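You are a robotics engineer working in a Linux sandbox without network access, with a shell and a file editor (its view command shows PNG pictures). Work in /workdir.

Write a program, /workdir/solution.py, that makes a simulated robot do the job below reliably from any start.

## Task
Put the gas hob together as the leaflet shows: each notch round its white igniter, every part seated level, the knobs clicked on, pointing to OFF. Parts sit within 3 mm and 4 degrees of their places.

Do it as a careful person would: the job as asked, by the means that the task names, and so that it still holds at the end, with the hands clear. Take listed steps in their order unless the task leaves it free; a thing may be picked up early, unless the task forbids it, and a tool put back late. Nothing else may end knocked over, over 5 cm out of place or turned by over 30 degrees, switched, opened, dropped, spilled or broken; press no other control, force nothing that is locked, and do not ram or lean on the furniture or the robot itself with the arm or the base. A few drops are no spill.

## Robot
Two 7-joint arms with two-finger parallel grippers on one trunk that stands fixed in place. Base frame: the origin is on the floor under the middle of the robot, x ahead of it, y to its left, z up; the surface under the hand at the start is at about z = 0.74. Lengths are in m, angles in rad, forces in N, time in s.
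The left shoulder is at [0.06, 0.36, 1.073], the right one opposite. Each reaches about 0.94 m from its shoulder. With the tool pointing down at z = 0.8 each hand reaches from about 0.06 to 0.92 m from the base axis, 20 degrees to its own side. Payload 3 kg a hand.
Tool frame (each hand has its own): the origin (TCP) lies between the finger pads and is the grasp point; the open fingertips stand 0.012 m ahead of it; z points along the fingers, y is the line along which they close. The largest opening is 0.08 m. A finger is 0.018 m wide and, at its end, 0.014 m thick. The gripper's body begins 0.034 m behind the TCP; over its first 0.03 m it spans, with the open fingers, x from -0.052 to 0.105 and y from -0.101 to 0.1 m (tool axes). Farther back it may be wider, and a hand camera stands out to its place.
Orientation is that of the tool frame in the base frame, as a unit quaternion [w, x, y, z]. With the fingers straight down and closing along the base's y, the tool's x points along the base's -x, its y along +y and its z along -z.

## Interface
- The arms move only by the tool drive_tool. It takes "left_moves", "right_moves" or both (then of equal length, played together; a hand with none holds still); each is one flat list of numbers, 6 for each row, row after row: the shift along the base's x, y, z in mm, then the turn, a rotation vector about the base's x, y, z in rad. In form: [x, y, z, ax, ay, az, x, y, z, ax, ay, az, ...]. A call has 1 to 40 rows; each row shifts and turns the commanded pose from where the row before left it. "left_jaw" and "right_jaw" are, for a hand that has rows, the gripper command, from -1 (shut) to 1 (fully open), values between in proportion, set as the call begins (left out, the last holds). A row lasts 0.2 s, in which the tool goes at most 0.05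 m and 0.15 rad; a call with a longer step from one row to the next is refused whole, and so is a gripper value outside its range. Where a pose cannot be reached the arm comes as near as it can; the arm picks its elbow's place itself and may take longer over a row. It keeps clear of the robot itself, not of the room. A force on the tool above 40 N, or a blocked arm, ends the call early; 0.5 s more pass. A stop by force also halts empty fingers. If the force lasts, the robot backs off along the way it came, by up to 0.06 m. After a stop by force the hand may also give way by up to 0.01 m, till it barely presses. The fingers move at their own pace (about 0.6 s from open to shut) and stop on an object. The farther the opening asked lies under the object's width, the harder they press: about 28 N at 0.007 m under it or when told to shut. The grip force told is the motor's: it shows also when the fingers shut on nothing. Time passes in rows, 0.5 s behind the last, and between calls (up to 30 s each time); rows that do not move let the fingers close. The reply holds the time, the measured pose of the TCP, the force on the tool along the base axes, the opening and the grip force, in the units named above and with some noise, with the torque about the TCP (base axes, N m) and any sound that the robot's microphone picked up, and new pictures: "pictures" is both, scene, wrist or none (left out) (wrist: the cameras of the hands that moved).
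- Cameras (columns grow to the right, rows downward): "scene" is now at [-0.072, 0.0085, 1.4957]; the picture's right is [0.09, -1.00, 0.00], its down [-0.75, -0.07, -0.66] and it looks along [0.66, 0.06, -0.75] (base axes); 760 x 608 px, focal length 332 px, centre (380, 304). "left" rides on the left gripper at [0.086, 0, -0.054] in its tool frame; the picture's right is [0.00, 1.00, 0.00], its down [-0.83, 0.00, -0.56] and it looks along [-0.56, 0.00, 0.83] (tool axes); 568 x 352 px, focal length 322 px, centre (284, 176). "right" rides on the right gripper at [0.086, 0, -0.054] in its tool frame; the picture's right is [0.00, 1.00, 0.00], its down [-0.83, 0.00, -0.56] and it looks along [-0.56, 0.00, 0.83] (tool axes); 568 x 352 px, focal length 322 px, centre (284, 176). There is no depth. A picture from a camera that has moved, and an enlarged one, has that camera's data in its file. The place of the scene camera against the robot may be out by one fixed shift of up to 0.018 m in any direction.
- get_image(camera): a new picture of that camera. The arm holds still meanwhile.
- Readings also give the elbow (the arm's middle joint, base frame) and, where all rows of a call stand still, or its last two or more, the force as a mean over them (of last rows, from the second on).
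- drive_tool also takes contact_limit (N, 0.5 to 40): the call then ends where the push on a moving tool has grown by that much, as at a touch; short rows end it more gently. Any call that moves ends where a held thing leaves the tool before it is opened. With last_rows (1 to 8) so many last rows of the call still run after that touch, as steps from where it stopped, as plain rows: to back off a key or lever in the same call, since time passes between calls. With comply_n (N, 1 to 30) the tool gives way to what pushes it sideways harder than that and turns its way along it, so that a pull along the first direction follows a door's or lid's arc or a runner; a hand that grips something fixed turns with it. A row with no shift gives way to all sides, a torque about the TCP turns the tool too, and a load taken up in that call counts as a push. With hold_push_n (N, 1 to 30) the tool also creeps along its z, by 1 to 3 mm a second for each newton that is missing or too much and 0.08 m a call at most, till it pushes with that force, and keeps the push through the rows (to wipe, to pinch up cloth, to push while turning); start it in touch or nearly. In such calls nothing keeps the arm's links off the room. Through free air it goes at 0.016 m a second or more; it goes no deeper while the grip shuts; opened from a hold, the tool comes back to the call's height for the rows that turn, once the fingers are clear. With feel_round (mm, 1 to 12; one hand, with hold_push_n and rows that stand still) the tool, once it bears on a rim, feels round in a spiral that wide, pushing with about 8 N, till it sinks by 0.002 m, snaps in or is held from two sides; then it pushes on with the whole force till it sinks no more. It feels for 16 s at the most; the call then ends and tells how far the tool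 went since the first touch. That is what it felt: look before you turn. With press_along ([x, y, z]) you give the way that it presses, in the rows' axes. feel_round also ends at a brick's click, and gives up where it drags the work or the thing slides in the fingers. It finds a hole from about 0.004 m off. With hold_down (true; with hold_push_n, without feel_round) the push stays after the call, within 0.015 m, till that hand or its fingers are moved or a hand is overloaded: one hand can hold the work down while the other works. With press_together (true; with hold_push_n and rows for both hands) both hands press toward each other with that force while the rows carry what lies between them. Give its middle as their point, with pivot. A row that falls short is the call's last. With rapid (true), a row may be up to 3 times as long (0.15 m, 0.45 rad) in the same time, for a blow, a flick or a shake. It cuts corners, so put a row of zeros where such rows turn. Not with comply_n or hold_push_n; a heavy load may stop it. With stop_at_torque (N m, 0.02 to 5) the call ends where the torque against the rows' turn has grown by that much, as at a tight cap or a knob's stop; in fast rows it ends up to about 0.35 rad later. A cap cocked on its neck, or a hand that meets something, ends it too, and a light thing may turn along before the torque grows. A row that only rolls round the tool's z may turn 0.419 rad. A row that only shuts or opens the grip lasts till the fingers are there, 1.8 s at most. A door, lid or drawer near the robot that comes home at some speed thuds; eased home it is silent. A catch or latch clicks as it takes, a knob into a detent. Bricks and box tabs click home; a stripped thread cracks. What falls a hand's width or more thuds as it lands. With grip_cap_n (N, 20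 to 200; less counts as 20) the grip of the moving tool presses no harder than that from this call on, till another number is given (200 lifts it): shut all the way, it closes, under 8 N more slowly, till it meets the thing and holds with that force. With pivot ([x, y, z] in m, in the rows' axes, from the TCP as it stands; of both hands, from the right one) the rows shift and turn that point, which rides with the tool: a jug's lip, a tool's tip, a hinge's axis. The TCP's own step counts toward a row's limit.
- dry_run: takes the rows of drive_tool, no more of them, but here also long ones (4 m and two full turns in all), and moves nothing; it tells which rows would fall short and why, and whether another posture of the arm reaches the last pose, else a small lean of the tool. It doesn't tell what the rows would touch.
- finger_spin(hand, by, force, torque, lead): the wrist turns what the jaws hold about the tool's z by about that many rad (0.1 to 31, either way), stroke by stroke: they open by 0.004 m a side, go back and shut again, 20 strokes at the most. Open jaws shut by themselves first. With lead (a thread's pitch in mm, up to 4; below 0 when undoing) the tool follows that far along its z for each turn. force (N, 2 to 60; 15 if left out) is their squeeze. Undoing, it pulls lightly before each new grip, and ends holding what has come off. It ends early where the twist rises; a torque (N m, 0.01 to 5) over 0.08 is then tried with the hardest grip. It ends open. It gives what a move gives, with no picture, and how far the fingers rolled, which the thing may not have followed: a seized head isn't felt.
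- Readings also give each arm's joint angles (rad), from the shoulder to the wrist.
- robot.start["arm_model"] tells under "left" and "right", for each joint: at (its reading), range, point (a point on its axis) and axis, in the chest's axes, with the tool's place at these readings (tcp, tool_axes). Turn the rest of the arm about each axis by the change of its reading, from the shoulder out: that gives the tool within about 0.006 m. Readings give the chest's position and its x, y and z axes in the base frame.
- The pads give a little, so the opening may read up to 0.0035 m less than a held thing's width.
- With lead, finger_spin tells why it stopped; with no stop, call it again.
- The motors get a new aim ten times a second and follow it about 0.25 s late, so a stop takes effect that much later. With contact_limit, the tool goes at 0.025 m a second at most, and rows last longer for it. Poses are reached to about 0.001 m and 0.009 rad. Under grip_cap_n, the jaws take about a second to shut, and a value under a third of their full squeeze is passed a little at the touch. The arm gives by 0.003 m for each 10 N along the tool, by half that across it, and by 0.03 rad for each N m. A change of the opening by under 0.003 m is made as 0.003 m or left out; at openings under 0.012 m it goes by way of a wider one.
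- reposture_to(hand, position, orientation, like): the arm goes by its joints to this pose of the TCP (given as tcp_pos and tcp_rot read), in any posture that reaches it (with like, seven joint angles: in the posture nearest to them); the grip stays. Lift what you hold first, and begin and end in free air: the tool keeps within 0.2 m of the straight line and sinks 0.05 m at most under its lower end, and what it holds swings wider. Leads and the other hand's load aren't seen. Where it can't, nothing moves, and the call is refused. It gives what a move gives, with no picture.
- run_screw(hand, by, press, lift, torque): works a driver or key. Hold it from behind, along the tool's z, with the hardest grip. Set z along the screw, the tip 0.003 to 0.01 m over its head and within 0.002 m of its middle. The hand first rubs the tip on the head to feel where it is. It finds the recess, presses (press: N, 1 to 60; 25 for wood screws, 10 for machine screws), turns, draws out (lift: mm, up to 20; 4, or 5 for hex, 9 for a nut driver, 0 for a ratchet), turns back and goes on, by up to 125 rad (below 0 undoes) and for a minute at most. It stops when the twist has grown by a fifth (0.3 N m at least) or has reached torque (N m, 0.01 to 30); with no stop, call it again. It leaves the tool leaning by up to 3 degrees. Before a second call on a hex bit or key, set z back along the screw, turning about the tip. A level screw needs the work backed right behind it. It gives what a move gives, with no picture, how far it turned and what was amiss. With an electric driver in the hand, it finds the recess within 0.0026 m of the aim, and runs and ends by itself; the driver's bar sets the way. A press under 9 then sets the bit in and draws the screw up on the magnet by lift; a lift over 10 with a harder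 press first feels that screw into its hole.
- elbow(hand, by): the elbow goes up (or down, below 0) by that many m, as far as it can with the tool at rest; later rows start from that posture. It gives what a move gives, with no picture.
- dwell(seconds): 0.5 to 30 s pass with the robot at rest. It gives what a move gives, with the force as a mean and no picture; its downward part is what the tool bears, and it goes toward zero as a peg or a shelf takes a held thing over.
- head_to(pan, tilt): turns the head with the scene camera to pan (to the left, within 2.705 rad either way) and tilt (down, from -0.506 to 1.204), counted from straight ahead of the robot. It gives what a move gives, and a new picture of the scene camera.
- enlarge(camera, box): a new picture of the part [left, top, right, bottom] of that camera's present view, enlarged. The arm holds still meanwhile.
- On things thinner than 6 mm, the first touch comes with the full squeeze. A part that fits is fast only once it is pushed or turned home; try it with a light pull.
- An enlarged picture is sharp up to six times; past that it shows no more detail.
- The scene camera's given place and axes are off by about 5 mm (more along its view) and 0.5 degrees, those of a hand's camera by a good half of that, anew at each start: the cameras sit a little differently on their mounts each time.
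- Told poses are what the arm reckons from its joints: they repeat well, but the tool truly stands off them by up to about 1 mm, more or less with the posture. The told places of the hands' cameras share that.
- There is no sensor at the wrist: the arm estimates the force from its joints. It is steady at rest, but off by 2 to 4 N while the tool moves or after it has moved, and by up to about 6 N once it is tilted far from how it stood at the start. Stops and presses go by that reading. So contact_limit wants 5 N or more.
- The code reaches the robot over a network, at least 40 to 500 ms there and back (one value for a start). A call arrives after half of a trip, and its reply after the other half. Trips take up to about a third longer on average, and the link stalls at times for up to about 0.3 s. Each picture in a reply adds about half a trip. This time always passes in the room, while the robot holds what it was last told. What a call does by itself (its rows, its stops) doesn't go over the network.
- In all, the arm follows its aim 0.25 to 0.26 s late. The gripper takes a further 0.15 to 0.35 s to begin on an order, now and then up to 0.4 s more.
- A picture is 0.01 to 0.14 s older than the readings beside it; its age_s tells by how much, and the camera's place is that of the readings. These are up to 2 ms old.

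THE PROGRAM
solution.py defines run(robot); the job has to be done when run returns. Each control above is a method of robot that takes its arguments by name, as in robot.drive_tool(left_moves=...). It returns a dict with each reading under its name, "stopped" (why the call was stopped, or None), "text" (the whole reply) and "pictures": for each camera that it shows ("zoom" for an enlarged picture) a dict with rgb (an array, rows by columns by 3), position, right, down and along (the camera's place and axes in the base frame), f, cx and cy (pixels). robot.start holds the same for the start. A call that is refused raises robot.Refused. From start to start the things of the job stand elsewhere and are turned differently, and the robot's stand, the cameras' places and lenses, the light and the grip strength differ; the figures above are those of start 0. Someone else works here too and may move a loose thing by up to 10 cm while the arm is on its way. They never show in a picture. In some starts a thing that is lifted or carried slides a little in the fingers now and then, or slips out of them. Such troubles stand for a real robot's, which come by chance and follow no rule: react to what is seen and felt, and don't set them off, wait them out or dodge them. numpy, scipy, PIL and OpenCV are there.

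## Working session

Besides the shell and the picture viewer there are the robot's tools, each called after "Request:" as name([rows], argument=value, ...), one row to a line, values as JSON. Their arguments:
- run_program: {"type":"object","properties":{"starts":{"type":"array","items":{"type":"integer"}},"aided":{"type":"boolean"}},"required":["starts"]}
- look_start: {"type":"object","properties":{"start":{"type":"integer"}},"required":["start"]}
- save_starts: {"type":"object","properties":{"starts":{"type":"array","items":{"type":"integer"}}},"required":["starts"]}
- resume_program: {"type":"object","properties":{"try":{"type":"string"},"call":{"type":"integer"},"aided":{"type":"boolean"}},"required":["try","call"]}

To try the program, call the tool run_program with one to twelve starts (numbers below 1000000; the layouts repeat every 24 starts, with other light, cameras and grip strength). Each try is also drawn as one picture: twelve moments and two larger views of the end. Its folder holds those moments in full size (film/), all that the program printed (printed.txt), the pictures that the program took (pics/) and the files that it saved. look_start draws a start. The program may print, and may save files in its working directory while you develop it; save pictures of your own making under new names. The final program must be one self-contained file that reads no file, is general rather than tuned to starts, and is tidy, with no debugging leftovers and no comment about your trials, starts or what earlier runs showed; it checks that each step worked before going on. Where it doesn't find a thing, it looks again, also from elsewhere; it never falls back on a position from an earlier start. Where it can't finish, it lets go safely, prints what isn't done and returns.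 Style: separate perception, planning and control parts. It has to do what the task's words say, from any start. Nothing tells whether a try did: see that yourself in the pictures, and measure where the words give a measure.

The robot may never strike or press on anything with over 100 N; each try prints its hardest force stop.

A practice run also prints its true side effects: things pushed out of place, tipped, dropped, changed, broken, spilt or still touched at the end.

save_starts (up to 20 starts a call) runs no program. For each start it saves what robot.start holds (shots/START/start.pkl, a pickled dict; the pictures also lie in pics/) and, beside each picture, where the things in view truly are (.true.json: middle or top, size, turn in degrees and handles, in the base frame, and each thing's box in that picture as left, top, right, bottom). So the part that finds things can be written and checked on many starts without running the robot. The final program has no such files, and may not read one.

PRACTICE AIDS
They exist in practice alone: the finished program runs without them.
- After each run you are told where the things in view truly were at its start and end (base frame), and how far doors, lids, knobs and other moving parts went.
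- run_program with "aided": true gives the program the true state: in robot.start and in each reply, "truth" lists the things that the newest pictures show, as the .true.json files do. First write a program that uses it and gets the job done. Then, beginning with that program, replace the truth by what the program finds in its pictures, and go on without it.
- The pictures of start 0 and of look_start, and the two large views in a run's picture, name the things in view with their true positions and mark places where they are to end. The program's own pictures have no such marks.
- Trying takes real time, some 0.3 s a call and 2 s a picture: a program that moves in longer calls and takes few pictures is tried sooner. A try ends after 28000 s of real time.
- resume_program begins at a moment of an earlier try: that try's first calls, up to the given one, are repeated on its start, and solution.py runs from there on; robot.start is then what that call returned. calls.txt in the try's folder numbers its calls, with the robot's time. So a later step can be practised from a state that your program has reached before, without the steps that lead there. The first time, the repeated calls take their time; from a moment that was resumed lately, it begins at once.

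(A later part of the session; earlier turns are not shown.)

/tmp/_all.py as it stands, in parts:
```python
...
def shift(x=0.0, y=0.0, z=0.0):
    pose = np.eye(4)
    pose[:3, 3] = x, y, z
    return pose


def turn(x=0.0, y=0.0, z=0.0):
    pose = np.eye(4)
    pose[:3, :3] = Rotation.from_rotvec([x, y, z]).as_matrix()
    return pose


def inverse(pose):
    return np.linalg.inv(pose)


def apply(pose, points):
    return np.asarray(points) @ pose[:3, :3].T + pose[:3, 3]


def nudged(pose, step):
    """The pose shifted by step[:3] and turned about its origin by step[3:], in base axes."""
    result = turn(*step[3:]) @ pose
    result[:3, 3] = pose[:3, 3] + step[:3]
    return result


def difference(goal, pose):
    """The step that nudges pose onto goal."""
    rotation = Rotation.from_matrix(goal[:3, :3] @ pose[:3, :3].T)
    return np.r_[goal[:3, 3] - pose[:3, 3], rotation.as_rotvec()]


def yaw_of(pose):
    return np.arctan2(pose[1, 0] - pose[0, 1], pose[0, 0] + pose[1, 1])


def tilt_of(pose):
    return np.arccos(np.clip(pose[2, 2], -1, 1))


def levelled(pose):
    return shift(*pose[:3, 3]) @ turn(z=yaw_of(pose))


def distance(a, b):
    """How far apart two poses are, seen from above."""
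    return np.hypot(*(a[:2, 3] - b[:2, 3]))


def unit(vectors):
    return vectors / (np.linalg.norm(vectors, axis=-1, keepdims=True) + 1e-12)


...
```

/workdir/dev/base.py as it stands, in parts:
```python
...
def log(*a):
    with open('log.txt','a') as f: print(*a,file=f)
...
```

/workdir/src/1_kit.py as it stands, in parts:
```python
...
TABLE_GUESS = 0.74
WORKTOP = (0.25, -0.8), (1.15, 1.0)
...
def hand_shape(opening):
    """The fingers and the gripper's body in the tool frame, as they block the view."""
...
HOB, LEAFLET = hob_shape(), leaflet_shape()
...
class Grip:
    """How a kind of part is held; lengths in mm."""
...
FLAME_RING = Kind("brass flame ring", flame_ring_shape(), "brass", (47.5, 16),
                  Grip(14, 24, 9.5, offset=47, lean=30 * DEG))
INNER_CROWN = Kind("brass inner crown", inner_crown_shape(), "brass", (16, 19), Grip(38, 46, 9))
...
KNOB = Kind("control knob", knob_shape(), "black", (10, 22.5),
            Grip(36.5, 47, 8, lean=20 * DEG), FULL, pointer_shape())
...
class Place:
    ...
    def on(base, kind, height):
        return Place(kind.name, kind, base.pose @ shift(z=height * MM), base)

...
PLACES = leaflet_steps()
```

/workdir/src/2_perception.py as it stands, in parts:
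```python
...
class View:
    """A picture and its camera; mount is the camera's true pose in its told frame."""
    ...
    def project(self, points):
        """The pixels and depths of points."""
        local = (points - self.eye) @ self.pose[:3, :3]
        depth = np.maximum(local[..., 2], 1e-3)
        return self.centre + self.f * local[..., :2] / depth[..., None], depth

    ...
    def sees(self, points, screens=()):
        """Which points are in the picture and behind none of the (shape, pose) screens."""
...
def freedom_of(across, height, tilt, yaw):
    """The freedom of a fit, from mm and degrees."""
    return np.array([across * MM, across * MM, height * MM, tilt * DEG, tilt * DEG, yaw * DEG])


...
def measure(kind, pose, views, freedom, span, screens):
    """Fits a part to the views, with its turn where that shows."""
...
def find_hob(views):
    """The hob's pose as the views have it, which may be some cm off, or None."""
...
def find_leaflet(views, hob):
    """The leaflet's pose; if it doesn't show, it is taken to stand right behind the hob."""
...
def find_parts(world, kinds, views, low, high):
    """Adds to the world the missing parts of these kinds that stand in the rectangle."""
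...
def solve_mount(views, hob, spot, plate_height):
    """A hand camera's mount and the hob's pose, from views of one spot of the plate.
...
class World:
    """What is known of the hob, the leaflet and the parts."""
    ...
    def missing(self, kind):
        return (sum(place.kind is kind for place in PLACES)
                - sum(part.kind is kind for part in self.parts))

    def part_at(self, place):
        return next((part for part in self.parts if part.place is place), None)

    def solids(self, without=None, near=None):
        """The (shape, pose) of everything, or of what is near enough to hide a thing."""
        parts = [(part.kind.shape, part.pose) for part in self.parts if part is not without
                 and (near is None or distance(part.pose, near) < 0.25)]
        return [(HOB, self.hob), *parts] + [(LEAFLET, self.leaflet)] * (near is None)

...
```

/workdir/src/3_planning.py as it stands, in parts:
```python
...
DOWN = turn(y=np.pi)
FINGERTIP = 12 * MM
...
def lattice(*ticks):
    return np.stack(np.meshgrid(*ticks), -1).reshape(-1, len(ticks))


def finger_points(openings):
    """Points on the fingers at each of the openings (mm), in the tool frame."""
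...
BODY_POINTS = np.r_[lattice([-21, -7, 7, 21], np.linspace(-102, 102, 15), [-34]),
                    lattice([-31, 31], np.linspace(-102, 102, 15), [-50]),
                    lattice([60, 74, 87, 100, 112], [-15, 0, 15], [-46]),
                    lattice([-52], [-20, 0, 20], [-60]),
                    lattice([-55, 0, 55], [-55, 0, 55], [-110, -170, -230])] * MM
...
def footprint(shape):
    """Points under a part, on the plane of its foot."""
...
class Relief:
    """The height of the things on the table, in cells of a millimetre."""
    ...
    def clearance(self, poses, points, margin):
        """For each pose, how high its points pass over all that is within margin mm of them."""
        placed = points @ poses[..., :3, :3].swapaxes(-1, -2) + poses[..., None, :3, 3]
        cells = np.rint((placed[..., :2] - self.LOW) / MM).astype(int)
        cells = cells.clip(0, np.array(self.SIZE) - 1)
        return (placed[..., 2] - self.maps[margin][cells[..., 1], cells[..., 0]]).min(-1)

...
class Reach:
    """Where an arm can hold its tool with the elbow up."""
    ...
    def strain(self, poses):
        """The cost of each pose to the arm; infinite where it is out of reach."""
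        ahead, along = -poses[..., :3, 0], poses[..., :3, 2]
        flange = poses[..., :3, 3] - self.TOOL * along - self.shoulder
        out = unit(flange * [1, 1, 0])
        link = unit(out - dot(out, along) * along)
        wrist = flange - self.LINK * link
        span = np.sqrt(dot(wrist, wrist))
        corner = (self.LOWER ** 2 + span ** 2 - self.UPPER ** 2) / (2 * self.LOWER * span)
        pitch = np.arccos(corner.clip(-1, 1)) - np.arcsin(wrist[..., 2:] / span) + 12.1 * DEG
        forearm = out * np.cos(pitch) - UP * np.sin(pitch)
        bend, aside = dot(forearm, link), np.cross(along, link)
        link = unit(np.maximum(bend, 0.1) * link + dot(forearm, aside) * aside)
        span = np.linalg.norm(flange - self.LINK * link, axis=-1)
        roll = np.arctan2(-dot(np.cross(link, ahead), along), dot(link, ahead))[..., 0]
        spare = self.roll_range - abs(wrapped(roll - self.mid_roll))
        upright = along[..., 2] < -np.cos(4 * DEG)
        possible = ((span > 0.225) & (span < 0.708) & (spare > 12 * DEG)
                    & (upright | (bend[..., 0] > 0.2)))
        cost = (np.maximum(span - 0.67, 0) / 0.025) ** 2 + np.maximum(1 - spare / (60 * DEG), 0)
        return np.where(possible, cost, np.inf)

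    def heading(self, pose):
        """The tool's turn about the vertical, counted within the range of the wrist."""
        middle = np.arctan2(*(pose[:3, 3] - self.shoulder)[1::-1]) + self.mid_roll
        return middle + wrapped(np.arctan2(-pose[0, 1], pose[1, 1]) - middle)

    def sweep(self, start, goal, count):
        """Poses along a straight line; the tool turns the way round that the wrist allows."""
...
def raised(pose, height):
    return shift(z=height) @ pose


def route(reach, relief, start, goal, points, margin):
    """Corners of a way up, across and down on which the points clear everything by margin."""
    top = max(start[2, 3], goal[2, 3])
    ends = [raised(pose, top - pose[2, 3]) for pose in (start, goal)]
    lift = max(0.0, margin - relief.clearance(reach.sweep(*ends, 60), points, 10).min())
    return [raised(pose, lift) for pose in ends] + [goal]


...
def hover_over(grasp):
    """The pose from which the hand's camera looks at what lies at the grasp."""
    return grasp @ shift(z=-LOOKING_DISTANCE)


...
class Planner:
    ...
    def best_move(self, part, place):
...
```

Request:
run_program(starts=[0], aided=true)

```text
start 0: the program ran to its end; ended at 52 s after 23 calls; force stops 0; side effects: none; picture: runs/011_start0/film.png
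truly, at the start (base frame, m): wok burner base middle [0.664, -0.23, 0.752], turned -58.0 degrees; brass flame ring middle [0.781, 0.656, 0.748], turned -101.0 degrees; black ring cap middle [0.636, 0.69, 0.745], turned -100.0 degrees; brass inner crown middle [0.474, -0.2, 0.749], turned -64.0 degrees; wok burner cap middle [0.502, -0.269, 0.746], turned -93.0 degrees; large burner crown middle [0.64, -0.365, 0.75], turned -128.0 degrees; large burner cap middle [0.764, -0.434, 0.746], turned -95.0 degrees; small burner crown middle [0.615, -0.474, 0.75], turned -120.0 degrees; small burner cap middle [0.901, -0.4, 0.746], turned -93.0 degrees; knob bezel middle [0.416, -0.306, 0.744], turned -108.0 degrees; knob bezel middle [0.429, -0.408, 0.744], turned -94.0 degrees; knob bezel middle [0.434, -0.491, 0.744], turned -108.0 degrees; large pan support middle [0.518, 0.449, 0.768], turned -84.0 degrees; small pan support middle [0.844, 0.451, 0.768], turned -69.0 degrees; small pan support middle [0.909, -0.244, 0.768], turned -78.0 degrees; coffee pot ring middle [0.483, 0.642, 0.746], turned -89.0 degrees
truly, at the end (base frame, m): wok burner base middle [0.664, -0.23, 0.752], turned -58.0 degrees; brass flame ring middle [0.781, 0.656, 0.748], turned -101.0 degrees; black ring cap middle [0.636, 0.69, 0.745], turned -100.0 degrees; large burner crown middle [0.64, -0.365, 0.75], turned -128.0 degrees; large burner cap middle [0.764, -0.434, 0.746], turned -95.0 degrees; small burner crown middle [0.615, -0.474, 0.75], turned -120.0 degrees; small burner cap middle [0.901, -0.4, 0.746], turned -93.0 degrees; large pan support middle [0.518, 0.449, 0.768], turned -84.0 degrees; small pan support middle [0.844, 0.451, 0.768], turned -69.0 degrees; small pan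 support middle [0.909, -0.244, 0.768], turned -78.0 degrees; coffee pot ring middle [0.483, 0.642, 0.746], turned -89.0 degrees; control knob middle [0.538, -0.331, 0.751], turned -73.0 degrees; control knob middle [0.504, -0.4, 0.751], turned -131.0 degrees; control knob middle [0.531, -0.518, 0.751], turned -48.0 degrees; gas hob middle [0.62, 0.1, 0.771], turned -90.0 degrees
```

```bash
cd /workdir && tail -n +2 runs/011_start0/log.txt | paste - - | sed 's/go right//; s/None//; s/  */ /g' | cut -c1-230
```

```text
 [ 0.7 -0.38 0.88] err [0.5 0.3 0.4] [ 0.003 -0. 0.006] 6.9 [-0.115, 0.518, 0.089, 1.861, -0.058, 0.766, -1.571]	 90 0 [ 0. 0. -1.] elbow [0.287, -0.3791, 1.307] [0.6, 0.8, 1.1]
 [ 0.8 -0.38 0.88] err [-0.9 -0.8 -0.1] [-0.004 0. -0.002] 10.1 [-0.283, 0.848, 0.354, 1.335, -0.316, 1.012, -3.012]	 180 0 [ 0. 0. -1.] elbow [0.345, -0.413, 1.224] [-0.9, 1.6, -0.5]
 [ 0.89 -0.4 0.84] err [ 0.4 1.2 -0.5] [ 0.005 0.001 -0.002] 12.3 [-0.185, 1.044, 0.105, 1.381, -0.513, -0.063, -2.779]	 180 45 [ 0.71 -0. -0.71] elbow [0.3709, -0.409, 1.1609] [-2.9, 0.7, 0.6]
 [ 0.942 -0.4 0.8 ] err [-0.4 -1. 0.6] [-0.003 -0.003 0.003] 13.7 [-0.206, 1.363, 0.243, 0.901, -0.499, 0.122, -2.927]	 180 45 [ 0.71 -0. -0.71] elbow [0.3829, -0.4081, 1.0599] [-3.1, 1.3, 1.1]
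 [ 0.942 -0.4 0.775] err [ 0.7 0.9 -0.4] [ 0.003 0.001 -0.003] 14.9 [-0.194, 1.457, 0.257, 0.791, -0.487, 0.141, -2.95]	 180 45 [ 0.71 -0. -0.71] elbow [0.3809, -0.4019, 1.0302] [-1.9, 0.2, 1.4]
 [ 0.942 -0.4 0.82 ] err [-0.7 -0.4 -0.9] [ 0.004 0.001 -0. ] 16.2 [-0.216, 1.302, 0.244, 0.962, -0.511, 0.127, -2.902]	 180 45 [ 0.71 -0. -0.71] elbow [0.3831, -0.41, 1.08] [-2.3, 0.5, -1.1]
 [ 0.88 -0.4 0.82] err [ 0.4 -0.3 1.4] [-0.003 -0.009 0.003] 17.6 [-0.154, 1.058, 0.049, 1.412, -0.501, -0.131, -2.772]	 180 45 [ 0.71 -0. -0.71] elbow [0.3731, -0.404, 1.157] [-0.9, 2.0, 1.5]
 [ 0.83 -0.4 0.82] err [ 0.2 0. -0.8] [-0.003 0.001 0.003] 19.0 [-0.073, 0.935, -0.075, 1.662, -0.499, -0.269, -2.705]	 180 45 [ 0.71 -0. -0.71] elbow [0.362, -0.3889, 1.195] [-1.9, 0.6, 2.0]
 [ 0.83 -0.4 0.78] err [0.1 0.1 0.9] [ 0.005 0.004 -0.002] 20.3 [-0.049, 1.031, -0.108, 1.602, -0.476, -0.307, -2.686]	 180 45 [ 0.71 -0. -0.71] elbow [0.372, -0.384, 1.1651] [-3.3, 1.2, 1.9]
 [ 0.83 -0.4 0.84] err [-0.8 0.1 -1.9] [-0.004 0.004 -0.006] 21.5 [-0.066, 0.887, -0.086, 1.688, -0.529, -0.25, -2.663]	 180 45 [ 0.71 -0. -0.71] elbow [0.356, -0.387, 1.209] [-2.3, 1.8, 0.7]
 [ 0.78 -0.4 0.84] err [ 0.9 -0.3 0.9] [ 0.007 -0.002 0.005] 22.8 [-0.026, 0.787, -0.133, 1.909, -0.449, -0.375, -2.738]	 180 45 [ 0.71 -0. -0.71] elbow [0.3411, -0.378, 1.238] [-1.7, 0.0, 0.4]
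 [ 0.93 -0.4 0.85] err [-0.2 -0.3 1. ] [-0.003 -0. 0.003] 24.8 [-0.227, 1.164, 0.218, 1.131, -0.529, 0.087, -2.859]	 180 45 [ 0.71 -0. -0.71] elbow [0.3781, -0.415, 1.1239] [-1.8, 2.0, 2.0]
 [ 0.55 -0.02 0.86] err [-0.3 -0.8 -0.6] [-0.002 0.001 -0.002] 29.1 [1.562, 1.009, -0.96, 1.679, 0.117, 1.227, -1.103]	 100 45 [ 0.12 -0.7 -0.71] elbow [0.1301, -0.068, 1.2019] [-4.3, 1.8, 0.4]
 [ 0.55 -0.02 0.83] err [ 0.2 0.8 -0.6] [-0.002 0.002 0.001] 30.2 [1.529, 1.051, -0.916, 1.66, 0.129, 1.197, -1.082]	 100 45 [ 0.12 -0.7 -0.71] elbow [0.1379, -0.0639, 1.187] [-4.3, 2.6, 0.1]
 [ 0.55 -0.02 0.88] err [0.1 0. 0.9] [0.001 0.003 0.002] 31.4 [1.578, 0.976, -0.984, 1.682, 0.105, 1.251, -1.119]	 100 45 [ 0.12 -0.7 -0.71] elbow [0.1271, -0.072, 1.2121] [-3.6, 3.7, -0.2]
 [ 0.6 -0.3 0.88] err [ 0.2 0.5 -0.7] [ 0.002 0. -0.008] 35.0 [1.271, 0.719, -1.185, 2.18, 0.911, 0.885, -0.482]	 0 0 [ 0. 0. -1.] elbow [0.2011, -0.1622, 1.2901] [-0.2, 1.0, -0.1]
 [ 0.7 -0.38 0.88] err [0. 0.3 0.2] [-0.003 0. 0.003] 38.2 [0.721, 0.728, -0.848, 1.826, 0.682, 0.909, -2.021]	 90 0 [ 0. 0. -1.] elbow [0.289, -0.2409, 1.2732] [-0.8, 0.3, -0.1]
 [ 0.8 -0.38 0.88] err [-0.5 -0.2 0.5] [0.004 0.002 0.004] 41.4 [0.326, 0.885, -0.501, 1.326, 0.449, 1.044, -3.391]	 180 0 [ 0. 0. -1.] elbow [0.348, -0.305, 1.217] [0.3, -0.2, 0.4]
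 [ 0.89 -0.4 0.84] err [-0.1 0.1 0.3] [ 0.004 -0.001 -0.005] 43.2 [0.096, 1.021, -0.138, 1.342, 0.585, 0.138, -3.623]	 180 38 [ 0.62 -0. -0.79] elbow [0.372, -0.341, 1.1679] [-3.0, 1.2, 1.3]
 [ 0.92 -0.4 0.85] err [-0.2 -0.7 -1.1] [0.001 0.003 0.003] 44.5 [0.058, 1.105, -0.127, 1.162, 0.41, 0.234, -3.473]	 180 38 [ 0.62 -0. -0.79] elbow [0.3789, -0.3522, 1.1421] [-2.9, 0.8, 1.7]
 [ 0.55 -0.02 0.86] err [ 2.1 -1.5 0.6] [-0.002 0.001 -0.003] 48.9 [1.405, 1.21, -1.124, 1.368, 0.618, 1.703, -0.794]	 60 38 [-0.31 -0.53 -0.79] elbow [0.184, -0.0681, 1.151] [-1.9, 2.1, -1.5]
 [ 0.6 -0.3 0.88] err [-1.2 0.9 -0.7] [ 0.002 -0.002 0.004] 51.7 [1.389, 1.028, -1.37, 2.154, 1.19, 1.129, -0.627]	 0 0 [ 0. 0. -1.] elbow [0.19, -0.1001, 1.2218] [1.0, 0.8, 1.5]
```

```bash
cd /workdir
python3 - <<'E'
s=open('src/3_planning.py').read()
s=s.replace("np.maximum(bend, 0.1) * link","np.maximum(bend, 0.4) * link")
old=s[s.index("        upright = along"):s.index("        return np.where(possible, cost, np.inf)")]
new='''        bend = bend[..., 0]
        possible = (span > 0.225) & (span < 0.7165) & (spare > 10 * DEG) & (bend > -0.35)
        cost = ((np.maximum(span - 0.67, 0) / 0.025) ** 2 + np.maximum(1 - spare / (60 * DEG), 0)
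                + 5 * np.maximum(-bend, 0))
'''
s=s.replace(old,new); open('src/3_planning.py','w').write(s)
s=open('src/1_kit.py').read()
s=s.replace("Grip(14, 24, 9.5, offset=47, lean=30 * DEG))","Grip(14, 24, 9.5, offset=47))"); open('src/1_kit.py','w').write(s)
E
cat > src/4_control.py <<'E'
# ---------------------------------------------------------------------------
# Control
# ---------------------------------------------------------------------------

class Setback(Exception):
    """A step didn't go as planned; the job looks again and has another go."""


class Link:
    """The robot's controls; keeps the latest readings."""

    def __init__(self, robot):
        self.robot, self.readings = robot, dict(robot.start)

    def call(self, control, **arguments):
        try:
            reply = getattr(self.robot, control)(**arguments)
        except self.robot.Refused as refusal:
            raise Setback(f"{control} was refused: {refusal}") from None
        self.readings.update(reply)
        return reply

    def enlarged(self, camera, left, top, width, size):
        """An enlarged picture of a box of that width, moved into the picture if need be."""
        width = int(np.clip(width, size[0] / 6, size[0]))
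        height = round(width * size[1] / size[0])
        left, top = int(np.clip(left, 0, size[0] - width)), int(np.clip(top, 0, size[1] - height))
        reply = self.call("enlarge", camera=camera, box=[left, top, left + width, top + height])
        return reply["pictures"]["zoom"]


class Head:
    def __init__(self, link):
        self.link, self.mount = link, np.eye(4)

    def overview(self):
        return View(self.link.call("get_image", camera="scene")["pictures"]["scene"], self.mount)

    def survey(self, low, high, z):
        """Enlarged views that cover a rectangle at height z."""
        view = self.overview()
        corners = view.project(lattice(*zip(low, high), [z]))[0].clip(0, view.size)
        first, extent = corners.min(0), np.ptp(corners, axis=0)
        tile = view.size * 0.75 * view.f / view.size[0]
        starts = [first[k] + (np.linspace(0, extent[k] - tile[k], count) if count > 1
                              else np.array([extent[k] - tile[k]]) / 2)
                  for k, count in enumerate(np.ceil(extent / tile).astype(int))]
        return [View(self.link.enlarged("scene", left, top, tile[0], view.size), self.mount)
                for left, top in lattice(*starts)]


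class Arm:
    ROW_TURN, MOST_ROWS, WIDEST = 0.13, 40, 80

    def __init__(self, link, side):
        self.link, self.side, self.mount = link, side, np.eye(4)
        start = link.robot.start
        self.reach = Reach(start["arm_model"][side], np.array(start["chest position"]))

    def reading(self, name):
        return np.array(self.link.readings[f"{self.side}_{name}"])

    @property
    def pose(self):
        pose = shift(*self.reading("tcp_pos"))
        pose[:3, :3] = Rotation.from_quat(np.roll(self.reading("tcp_rot"), -1)).as_matrix()
        return pose

    @property
    def opening(self):
        """In mm."""
        return float(self.reading("opening")) / MM

    def drive(self, rows, opening=None, **options):
        """Plays rows of six numbers (m and rad), till they end or a call is stopped."""
        if opening is not None:
            options[f"{self.side}_jaw"] = float(np.clip(2 * opening / self.WIDEST - 1, -1, 1))
        rows = np.reshape(rows, (-1, 6)) / [MM, MM, MM, 1, 1, 1]
        for first in range(0, len(rows), self.MOST_ROWS):
            options[f"{self.side}_moves"] = rows[first:first + self.MOST_ROWS].ravel().tolist()
            reply = self.link.call("drive_tool", **options)
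            if reply["stopped"]:
                break
        return reply

    def rows(self, start, goal, stride):
        step = difference(goal, start)
        swing = abs(self.reach.heading(goal) - self.reach.heading(start))
        count = max(np.linalg.norm(step[:3]) / stride,
                    (swing + np.linalg.norm(step[3:5])) / self.ROW_TURN,
                    np.linalg.norm(step[3:]) / self.ROW_TURN)
        poses = self.reach.sweep(start, goal, int(count) + 2)
        return [difference(after, before) for before, after in zip(poses, poses[1:])]

    def go(self, *corners, stride=40 * MM, opening=None):
        """Moves through free air, with a short rest at each corner."""
        rows, start = [], self.pose
        for corner in corners:
            if abs(difference(corner, start)).max() > 1e-4 or corner is corners[-1]:
                rows += [*self.rows(start, corner, stride), np.zeros(6)]
                start = corner
        stopped = self.drive(rows, opening)["stopped"]
        miss = difference(corners[-1], self.pose)
        if stopped or np.linalg.norm(miss[:3]) > 6 * MM or np.linalg.norm(miss[3:]) > 3 * DEG:
            raise Setback(f"the {self.side} hand didn't arrive ({stopped or 'out of reach'})")

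    def settle(self, goal):
        """Corrects what a move has left over."""
        for _ in range(3):
            miss = difference(goal, self.pose)
            if np.linalg.norm(miss[:2]) < 0.3 * MM and np.linalg.norm(miss[3:]) < 0.2 * DEG:
                break
            self.go(goal, stride=10 * MM)

    def lower(self, goal, limit=7, slow=6 * MM):
        """Moves to the goal, slowly at the end, unless a touch ends the move; tells if one did."""
        start = self.pose
        near = raised(goal, np.clip(start[2, 3] - goal[2, 3], 0, slow))
        rows = self.rows(start, near, 5 * MM) + self.rows(near, goal, 1.2 * MM)
        return bool(self.drive(rows, contact_limit=limit)["stopped"])

    def set_fingers(self, opening):
        self.drive(np.zeros(18), opening)

    def raise_elbow(self):
        """Brings the elbow back up if it has swung aside."""
        aside = unit(np.cross(self.pose[:3, 3] - self.reach.shoulder, UP))
        if abs((self.reading("elbow") - self.reach.shoulder) @ aside) > 0.07:
            self.link.call("elbow", hand=self.side, by=0.2)

    def view_of(self, picture):
        return View(picture, self.mount, [(hand_shape(self.opening * MM), self.pose)])

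    def look(self):
        return self.view_of(self.link.call("get_image", camera=self.side)["pictures"][self.side])


E
cat > src/5_job.py <<'E'
# ---------------------------------------------------------------------------
# The job
# ---------------------------------------------------------------------------

KINDS = list(dict.fromkeys(place.kind for place in PLACES))
PARKED = {"left": shift(0.45, 0.6, 1.15) @ DOWN, "right": shift(0.45, -0.55, 1.15) @ DOWN}
BARE_PLATE = {"left": shift(-0.06, 0.11), "right": shift(-0.025, -0.115)}
HAND_POINTS = np.r_[BODY_POINTS, finger_points((0, 40, 80))]


class Stuck(Exception):
    """The job can't go on."""


class Job:
    ATTEMPTS = 10

    def __init__(self, robot):
        self.link = Link(robot)
        self.head = Head(self.link)
        self.arms = {side: Arm(self.link, side) for side in PARKED}
        self.world = self.planner = None
        self.held = None

    # Moving about

    def travel(self, arm, goal, opening=None):
        """Moves an empty hand over everything to the goal, once the other is out of the way."""
        for other in self.arms.values():
            if other is not arm:
                self.park(other)
        corners = route(arm.reach, Relief(self.world), arm.pose, goal, HAND_POINTS, 35 * MM)
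        arm.go(*corners, stride=48 * MM, opening=opening)
        arm.raise_elbow()

    def park(self, arm):
        goal, pose = PARKED[arm.side], arm.pose
        if distance(pose, goal) > 0.02:
            arm.go(raised(pose, max(0, 0.95 - pose[2, 3])), goal, stride=48 * MM)

    # Getting to know the scene

    def prepare(self):
        for arm in self.arms.values():
            self.park(arm)
        views = self.head.survey(*WORKTOP, TABLE_GUESS)
        seen = find_hob(views)
        if seen is None:
            raise Stuck("the hob doesn't show")
        hob = levelled(seen)
        self.head.mount = inverse(views[0].told) @ hob @ inverse(seen) @ views[0].told
        self.world = World(hob, find_leaflet([self.head.overview()], hob))
        self.planner = Planner(self.world, {side: arm.reach for side, arm in self.arms.items()})
        left, right = [self.calibrate(arm) for arm in self.arms.values()]
        self.world.hob = nudged(left, difference(right, left) / 2)
        correction = self.world.hob @ inverse(hob)
        self.world.leaflet = correction @ self.world.leaflet
        self.head.mount = inverse(views[0].told) @ self.world.hob @ inverse(seen) @ views[0].told
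        for view in views:
            view.pose = view.told @ self.head.mount
        find_parts(self.world, KINDS, views, *WORKTOP)

    def calibrate(self, arm):
        """Finds where the hand's camera sits; returns the hob's pose as this arm reckons it."""
        spot, views = BARE_PLATE[arm.side], []
        site = self.world.hob @ spot
        for yaw in (-65 * DEG, 0, 65 * DEG):
            self.travel(arm, raised(site, 0.1) @ turn(z=yaw + arm.reach.mid_roll / 2) @ DOWN, 0)
            views.append(arm.look())
        site = fit(HOB, self.world.hob, views, freedom_of(15, 15, 0.2, 1), 25 * MM).pose @ spot
        touch = raised(levelled(site), FINGERTIP) @ turn(z=yaw_of(arm.pose @ DOWN)) @ DOWN
        arm.go(raised(touch, 25 * MM))
        if not arm.lower(raised(touch, -12 * MM), slow=22 * MM):
            raise Stuck("the hob's plate isn't where it shows")
        solution = solve_mount(views, site @ inverse(spot), spot, arm.pose[2, 3] - FINGERTIP)
        arm.go(raised(arm.pose, 0.05))
        if solution is None:
            raise Stuck(f"the {arm.side} hand's camera doesn't show the hob")
        arm.mount, hob = solution
        return hob

    def search(self, kind):
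        """Looks for the missing parts of a kind."""
        for arm in self.arms.values():
            self.park(arm)
        find_parts(self.world, [kind], self.head.survey(*WORKTOP, self.world.table), *WORKTOP)

    # Taking a part

    def sight(self, arm, part):
        """Measures a part from above its grasp; tells whether it lies as the plan had it."""
        found = measure(part.kind, part.pose, [arm.look()], freedom_of(5, 1, 0.4, 2), 7 * MM,
                        self.world.solids(without=part, near=part.pose))
        if found.quality < 0.35 or found.share < 0.15:
            self.world.parts.remove(part)
            raise Setback(f"the {part.kind.name} isn't where it was")
        if not found.turn_seen:
            found.pose = found.pose @ turn(z=120 * DEG)
        change, part.pose = difference(found.pose, part.pose), found.pose
        return np.linalg.norm(change[:3]) < 8 * MM and abs(change[5]) < 8 * DEG

    def take(self, arm, move):
        part, grip = move.part, move.part.kind.grip
        grasp = levelled(part.pose) @ move.grip
        above = raised(grasp, part.kind.shape.height - (grip.tips - 8) * MM)
        arm.go(above)
        arm.settle(above)
        if arm.lower(grasp) and arm.pose[2, 3] > grasp[2, 3] + 1.5 * MM:
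            arm.go(above)
            raise Setback(f"the fingers met something on their way to the {part.kind.name}")
        arm.set_fingers(0 if grip.free > grip.width else grip.width + 8)
        self.held = arm, part
        expected = arm.pose
        expected[:3, 3] += expected[:3, 1] * (expected[:3, 1] @ (grasp - expected)[:3, 3])
        self.in_hand = inverse(expected) @ part.pose
        if abs(arm.opening - grip.width + 1) > 3.5:
            self.let_go()
            raise Setback(f"the grip on the {part.kind.name} is wrong")

    def let_go(self):
        arm, part = self.held
        part.pose = arm.pose @ self.in_hand
        arm.set_fingers(part.kind.grip.free)
        self.held = None
        arm.go(raised(arm.pose, part.kind.shape.height - (part.kind.grip.tips - 10) * MM),
               stride=10 * MM)

    # Setting it down

    def check_hold(self, view):
        """Measures how the part lies in the hand."""
        arm, part = self.held
        found = measure(part.kind, arm.pose @ self.in_hand, [view], freedom_of(2, 0.7, 1.5, 2),
                        4 * MM, [])
        if found.quality < 0.3:
            raise Setback(f"the {part.kind.name} doesn't show in the hand")
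        self.in_hand = inverse(arm.pose) @ found.pose

    def target(self, move, view, screens):
        """The move's goal, corrected by where the view shows what the part is to sit on."""
        if move.place is None:
            return move.goal
        base = move.place.base and self.world.part_at(move.place.base)
        if base is None:
            found = fit(HOB, self.world.hob, [view], freedom_of(1.5, 0.7, 0.1, 0.1), 3 * MM,
                        [*screens, *self.world.solids(without=move.part, near=move.goal)[1:]])
            change = found.pose @ inverse(self.world.hob)
        else:
            nominal = self.world.hob @ base.place.pose
            found = fit(base.kind.shape, nominal, [view],
                        freedom_of(1.5, 0.7, 0.2, 0.5 * base.kind.square), 3 * MM,
                        [*screens, *[solid for solid in self.world.solids(move.part, move.goal)
                                     if solid[1] is not base.pose]])
            change = found.pose @ inverse(nominal)
        return levelled(change @ move.goal)

    def put(self, arm, move):
        part, shape = move.part, move.part.kind.shape
        relief = Relief(self.world, part)
        under = footprint(shape)
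        clear = max(0.0, -relief.clearance(move.goal, under, 0)) + 5 * MM
        hover = raised(move.goal, max(clear + 8 * MM, 35 * MM)) @ move.grip
        points = np.r_[HAND_POINTS, apply(self.in_hand, under)]
        corners = route(arm.reach, relief, arm.pose, hover, points, 12 * MM)
        arm.go(raised(arm.pose, 10 * MM), *corners, stride=30 * MM)
        view = arm.look()
        self.check_hold(view)
        goal = self.target(move, view, [(shape, arm.pose @ self.in_hand)])
        seat = goal @ inverse(self.in_hand)
        arm.go(raised(seat, clear), stride=15 * MM)
        arm.settle(raised(seat, clear))
        touched = arm.lower(raised(seat, -8 * MM), slow=16 * MM)
        print(part.kind.name, 'touched', touched, 'height', (arm.pose[2, 3] - seat[2, 3]) / MM, arm.reading('force'), self.link.readings['text'][:300])
        if part.kind is KNOB and move.place:
            reply = arm.drive(np.tile([0, 0, -0.7 * MM, 0, 0, 0], 20), contact_limit=30)
            print('   knob', (arm.pose[2, 3] - seat[2, 3]) / MM, arm.reading('force'), reply['text'])
        self.let_go()
        arm.go(hover_over(seat))
        view = arm.look()
        found = measure(part.kind, part.pose, [view], freedom_of(2, 2, 2, 2), 4 * MM,
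                        self.world.solids(part, goal))
        print('   after', found.quality, difference(found.pose, goal) / freedom_of(1, 1, 1, 1))
        part.pose, part.place = found.pose, move.place

    # The leaflet's steps

    def fill(self, place):
        if self.world.missing(place.kind):
            self.search(place.kind)
        moves = [self.planner.best_move(part, place) for part in self.world.parts
                 if part.kind is place.kind and part.place is None]
        move = min(filter(None, moves), key=lambda move: move.cost, default=None)
        if move is None:
            raise Stuck(f"no {place.kind.name} can be brought to its place")
        arm = self.arms[move.side]
        self.travel(arm, hover_over(levelled(move.part.pose) @ move.grip), place.kind.grip.free)
        if self.sight(arm, move.part):
            self.take(arm, move)
            self.put(arm, move)

    def assemble(self):
        self.prepare()
        for place in PLACES:
            for _ in range(self.ATTEMPTS):
                try:
                    self.fill(place)
                except Setback as setback:
                    print(f"{place.name}: {setback}")
                    if self.held:
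                        raise Stuck("still holding")
                if self.world.part_at(place):
                    break
            else:
                raise Stuck(f"the {place.name} won't go on")


def run(robot):
    job = Job(robot)
    try:
        job.assemble()
    except (Stuck, Setback) as trouble:
        print(f"Stopped: {trouble}.")
    for arm in job.arms.values():
        job.park(arm)
E
cat > dev/tail.py <<'E'


# ----- development instrumentation (not part of the final file) -----
import builtins, traceback, pickle, time as _time
np.set_printoptions(precision=2, suppress=True, linewidth=200)
_job = []
def print(*a):
    with open('log.txt', 'a') as f: builtins.print(*a, file=f)
def _desc(p): return '%.1f %.1f %.1f y%.1f t%.1f' % (*p[:3, 3] / MM, yaw_of(p) / DEG, tilt_of(p) / DEG)
_n = [0]
_call = Link.call
def _logged_call(self, control, **k):
    r = _call(self, control, **k); _n[0] += 1
    t = r.get('text', '')
    if r.get('stopped') or 'sound' in t.lower():
        print('    [%d] %s stopped=%s %s' % (_n[0], control, r.get('stopped'), [l for l in t.splitlines() if 'sound' in l.lower()]))
    return r
Link.call = _logged_call
_fit = fit
_names = {id(k.shape): k.name for k in KINDS}; _names[id(HOB)] = 'hob'
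def fit(shape, pose, views, freedom, span=3 * MM, screens=()):
    f = _fit(shape, pose, views, freedom, span, screens)
    if len(views) == 1 and views[0].screens:
        print('    [%d] fit %s q%.2f s%.2f d%s' % (_n[0], _names.get(id(shape), '+mark'), f.quality, f.share, difference(f.pose, pose) / freedom_of(1, 1, 1, 1)))
        v = views[0]
        if not hasattr(v, 'dbg'): v.dbg = cv2.resize(v.rgb[:, :, ::-1], None, fx=2, fy=2, interpolation=cv2.INTER_CUBIC); v.k = 0
        P = apply(f.pose, shape.points); uv = (v.project(P[v.sees(P, [(shape, f.pose), *screens])])[0] + .5) * 2 - .5
        for x, y in np.rint(uv).astype(int): v.dbg[y, x] = [(0, 255, 0), (255, 0, 255), (255, 255, 0), (0, 0, 255)][v.k % 4]
        v.k += 1; cv2.imwrite('dbg_%03d.jpg' % _n[0], v.dbg[::-1, ::-1], [cv2.IMWRITE_JPEG_QUALITY, 92, cv2.IMWRITE_JPEG_SAMPLING_FACTOR, 0x111111])
    return f
def _wrap(cls, name, after):
    old = getattr(cls, name)
    def new(self, *a, **k):
        r = old(self, *a, **k); after(self, r, *a); return r
    setattr(cls, name, new)
_wrap(Job, 'calibrate', lambda s, r, arm: print('calib', arm.side, difference(arm.mount, np.eye(4)) / MM, _desc(r)))
_wrap(Job, 'prepare', lambda s, r: print('found', len(s.world.parts), [k.name for k in KINDS if s.world.missing(k)]))
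_take = Job.take
def _logged_take(self, arm, move):
    print('[%d] t=%.0f TAKE %s %s at %s cost %.1f lean %.0f head %.0f -> %s' % (_n[0], self.link.readings['clock'], arm.side, move.part.kind.name, _desc(move.part.pose), move.cost,
          np.degrees(np.arccos(-move.grip[2, 2].clip(-1, 1))), arm.reach.heading(arm.pose) / DEG, move.place and move.place.name))
    _take(self, arm, move)
    print('    opening %.1f grasp miss %s' % (arm.opening, difference(arm.pose, levelled(move.part.pose) @ move.grip) / freedom_of(1, 1, 1, 1)))
Job.take = _logged_take
_run = run
def run(robot):
    try: _run(robot)
    except Exception: print(traceback.format_exc())
    print('END', _time.process_time())
E
cat > dev/build.py <<'E'
import glob,sys
s=''.join(open(f).read() for f in sorted(glob.glob('/workdir/src/*.py')))
for extra in sys.argv[1:]: s+=open(extra).read()
open('/workdir/solution.py','w').write(s); compile(s,'solution.py','exec'); print(len(s.splitlines()),'lines')
E
python3 dev/plan_test.py 4 6 8 10 & python3 dev/plan_test.py 5 7 9 11; wait; python3 dev/build.py dev/tail.py
```

```text
4 [0.62 0.2 ] 19 [('wok burner base', np.float64(1.2), np.float64(-21.0)), ('large burner crown', np.float64(0.8), np.float64(38.0)), ('small burner crown', np.float64(1.0), np.float64(33.0))] 0 4 
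   L(0.0) R+15(0.6) R(0.0) L-30(6.0) L(2.6) L-8(2.7) L(2.5) R+15(1.1) R+22(2.4) L(0.0) L+8(0.2) R(0.0) L(0.1) R+8(0.3) R(0.0) L(0.0) L(0.0) R+15(0.7) L(0.0)
5 [0.62 0.1 ] 19 [('wok burner base', np.float64(0.5), np.float64(-21.0)), ('large burner crown', np.float64(0.8), np.float64(20.0)), ('small burner crown', np.float64(0.2), np.float64(27.0))] 0 5 
   R(5.0)L(0.0) R(0.0) R(0.0) L(0.5) L(2.6) L+8(2.7) L(2.5) R(0.5) R-30(6.2) R(0.0) R(0.0) R(0.0) R(0.0) R(0.0) R(0.1) L(0.0) R+8(0.2) L(0.1) L(0.0)
6 [0.67 0.15] 19 [('wok burner base', np.float64(0.4), np.float64(10.9)), ('large burner crown', np.float64(0.9), np.float64(11.3)), ('small burner crown', np.float64(1.3), np.float64(12.3))] 18 4 
   R(5.0)L(0.0) R+15(1.1) R(0.0) L-30(5.1) L-8(2.8) L-8(2.7) L(2.5) R+15(1.5) R+22(4.1) L+8(0.2) R(0.2) R(0.0) L+15(1.1) R(0.1) R(0.0) L(0.0) L+22(1.6) R+22(2.6) L(0.0)
7 [0.62 0.1 ] 19 [('wok burner base', np.float64(0.6), np.float64(11.5)), ('large burner crown', np.float64(1.4), np.float64(11.1)), ('small burner crown', np.float64(1.1), np.float64(27.0))] 17 4 
   R(5.0)L(0.0) R(0.0) R(0.0) L(0.5) L(2.6) L-8(2.7) L+8(2.7) R(0.5) R-38(7.9) R(0.0) R(0.0) R(0.0) R(0.0) R(0.0) R(0.0) L(0.0) L(0.1) R+8(0.4) L(0.0)
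8 [0.62 0.2 ] 19 [('wok burner base', np.float64(0.6), np.float64(11.0)), ('large burner crown', np.float64(0.7), np.float64(11.7)), ('small burner crown', np.float64(1.5), np.float64(11.7))] 17 4 
   L(0.1) R+15(0.7) R(0.0) L+22(2.0) L-8(2.8) L-8(2.7) L(2.6) R+15(1.1) R+15(1.2) L(0.0) L+8(0.2) R(0.0) L+8(0.2) R+8(0.2) R(0.1) L(0.0) L(0.0) R+15(0.9) L(0.0)
9 [0.62 0.1 ] 19 [('wok burner base', np.float64(1.0), np.float64(11.3)), ('large burner crown', np.float64(1.3), np.float64(25.0)), ('small burner crown', np.float64(1.6), np.float64(11.6))] 17 5 
   R(5.0)L(0.0) R(0.0) R(0.0) L(0.5) L(2.6) L(2.5) L(2.5) R(0.5) R-45(10.8) R(0.0) R(0.0) R(0.1) R(0.0) R(0.0) R(0.1) L(0.0) L(0.1) R+8(0.6) L(0.0)
10 [0.62 0.2 ] 19 [('wok burner base', np.float64(1.1), np.float64(11.5)), ('large burner crown', np.float64(0.8), np.float64(11.5)), ('small burner crown', np.float64(0.9), np.float64(12.3))] 16 4 
   L(0.2) R+15(0.7) R(0.0) L+22(2.6) L(2.6) L-8(2.7) L(2.5) R+15(1.1) R+15(1.3) L(0.0) L+8(0.2) R(0.1) L(0.0) R+8(0.2) R(0.1) L(0.0) L(0.0) R+8(0.6) L(0.0)
[(np.float64(-44.996500242136115), np.float64(164.00000153147607)), (np.float64(44.92073098969164), np.float64(164.00000153147607))]
11 [0.62 0.1 ] 19 [('wok burner base', np.float64(0.8), np.float64(11.0)), ('large burner crown', np.float64(1.2), np.float64(28.0)), ('small burner crown', np.float64(0.2), np.float64(-8.5))] 17 4 
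   R(5.0)L(0.0) R(0.0) R(0.0) L(0.5) L(2.6) L+8(2.7) L(2.5) R(0.5) FAIL R(0.0) R(0.0) R(0.0) R(0.0) R(0.0) R(0.0) L(0.0) L(0.1) R+15(1.1) L(0.0)
[(np.float64(-44.92736428825156), np.float64(164.00000153147607)), (np.float64(45.04248458656698), np.float64(164.00000153147607))]
1460 lines
```

```bash
cd /workdir && wc -l src/*.py
```

```text
   83 src/0_head.py
  347 src/1_kit.py
  358 src/2_perception.py
  262 src/3_planning.py
  137 src/4_control.py
  224 src/5_job.py
 1411 total
```

Request:
run_program(starts=[0], aided=true)

```text
start 0: the program ran to its end; ended at 151 s after 55 calls; force stops 0; side effects: none; picture: runs/012_start0/film.png
truly, at the start (base frame, m): wok burner base middle [0.664, -0.23, 0.752], turned -58.0 degrees; brass flame ring middle [0.781, 0.656, 0.748], turned -101.0 degrees; black ring cap middle [0.636, 0.69, 0.745], turned -100.0 degrees; brass inner crown middle [0.474, -0.2, 0.749], turned -64.0 degrees; wok burner cap middle [0.502, -0.269, 0.746], turned -93.0 degrees; large burner crown middle [0.64, -0.365, 0.75], turned -128.0 degrees; large burner cap middle [0.764, -0.434, 0.746], turned -95.0 degrees; small burner crown middle [0.615, -0.474, 0.75], turned -120.0 degrees; small burner cap middle [0.901, -0.4, 0.746], turned -93.0 degrees; knob bezel middle [0.416, -0.306, 0.744], turned -108.0 degrees; knob bezel middle [0.429, -0.408, 0.744], turned -94.0 degrees; knob bezel middle [0.434, -0.491, 0.744], turned -108.0 degrees; large pan support middle [0.518, 0.449, 0.768], turned -84.0 degrees; small pan support middle [0.844, 0.451, 0.768], turned -69.0 degrees; small pan support middle [0.909, -0.244, 0.768], turned -78.0 degrees; coffee pot ring middle [0.483, 0.642, 0.746], turned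 -89.0 degrees
truly, at the end (base frame, m): wok burner base middle [0.664, -0.23, 0.752], turned -58.0 degrees; brass flame ring middle [0.781, 0.656, 0.748], turned -101.0 degrees; black ring cap middle [0.636, 0.69, 0.745], turned -100.0 degrees; brass inner crown middle [0.474, -0.2, 0.749], turned -64.0 degrees; wok burner cap middle [0.502, -0.269, 0.746], turned -93.0 degrees; large burner crown middle [0.64, -0.365, 0.75], turned -128.0 degrees; large burner cap middle [0.764, -0.434, 0.746], turned -95.0 degrees; small burner crown middle [0.615, -0.474, 0.75], turned -120.0 degrees; small burner cap middle [0.901, -0.4, 0.746], turned -93.0 degrees; knob bezel middle [0.416, -0.306, 0.744], turned -108.0 degrees; knob bezel middle [0.429, -0.408, 0.744], turned -94.0 degrees; knob bezel middle [0.434, -0.491, 0.744], turned -108.0 degrees; large pan support middle [0.518, 0.449, 0.768], turned -84.0 degrees; small pan support middle [0.844, 0.451, 0.768], turned -69.0 degrees; small pan support middle [0.909, -0.244, 0.768], turned -78.0 degrees; coffee pot ring middle [0.483, 0.642, 0.746], turned -89.0 degrees
```

```bash
cd /workdir && cut -c1-260 runs/012_start0/log.txt | head -70
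```

```text
    [20] drive_tool stopped=stopped in row 12 (left hand): the force on the tool changed by as much as was asked; the commanded pose now lies on the row's line, as far along as the tool got []
    [20] fit hob q0.61 s0.25 d[-0.63 -0.17 -0.25 -0.07 -0.09  0.04]
    [20] fit hob q0.60 s0.20 d[ 0.61 -0.37 -0.62 -0.08  0.04  0.02]
    [20] fit hob q0.58 s0.21 d[ 1.43  0.27 -0.07 -0.15  0.08 -0.01]
    [20] fit hob q0.61 s0.25 d[-0.02 -0.01 -0.01  0.    0.   -0.01]
    [20] fit hob q0.61 s0.20 d[-0.    0.01 -0.01  0.01  0.    0.  ]
    [20] fit hob q0.59 s0.21 d[-0.    0.01 -0.02  0.   -0.01 -0.01]
calib left [ 1.06  1.19 -3.46 -1.8  -0.71 -0.86] 620.1 101.4 780.8 y-0.1 t0.0
    [32] drive_tool stopped=stopped in row 14 (right hand): the force on the tool changed by as much as was asked; the commanded pose now lies on the row's line, as far along as the tool got []
    [32] fit hob q0.61 s0.34 d[ 0.58 -2.42 -0.95  0.15 -0.3   0.08]
    [32] fit hob q0.65 s0.37 d[ 1.07  1.42 -0.84  0.01 -0.04  0.08]
    [32] fit hob q0.66 s0.29 d[-2.53  3.5  -0.99 -0.23 -0.2   0.05]
    [32] fit hob q0.62 s0.34 d[-0.01  0.    0.01  0.01 -0.    0.01]
    [32] fit hob q0.66 s0.37 d[-0.01  0.   -0.03 -0.   -0.01  0.  ]
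    [32] fit hob q0.67 s0.29 d[-0.01  0.   -0.02 -0.01 -0.    0.01]
calib right [ 0.03 -1.45 -5.42 -3.83 -2.02 -1.19] 619.3 100.5 780.4 y0.0 t0.0
found 19 []
    [35] fit wok burner base q0.63 s0.95 d[ 0.2  -1.03 -0.61 -0.01  0.09  0.  ]
    [38] fit wok burner base q0.61 s0.96 d[0.12 0.18 0.29 0.16 0.14 0.  ]
    [40] fit wok burner base q0.64 s0.96 d[-0.04 -0.31 -0.42 -0.   -0.19  0.  ]
    [42] fit wok burner base q0.63 s0.96 d[-0.01  0.11  0.27 -0.03  0.02  0.  ]
    [44] fit wok burner base q0.62 s0.96 d[-0.16  0.27  0.09  0.07  0.2  -0.  ]
    [46] fit wok burner base q0.63 s0.95 d[ 0.17 -0.4  -0.37 -0.06 -0.25  0.  ]
    [48] fit wok burner base q0.63 s0.96 d[-0.01  0.17  0.02 -0.04  0.05  0.  ]
    [50] fit wok burner base q0.61 s0.96 d[-0.13  0.08  0.36  0.08  0.22  0.  ]
    [52] fit wok burner base q0.64 s0.95 d[-0.07 -0.2  -0.64 -0.07 -0.2   0.  ]
    [54] fit wok burner base q0.64 s0.96 d[ 0.26  0.11  0.3  -0.05 -0.05  0.  ]
Stopped: the wok burner base won't go on.
END 33.53275794
```

View /workdir/runs/012_start0/dbg_035.jpg

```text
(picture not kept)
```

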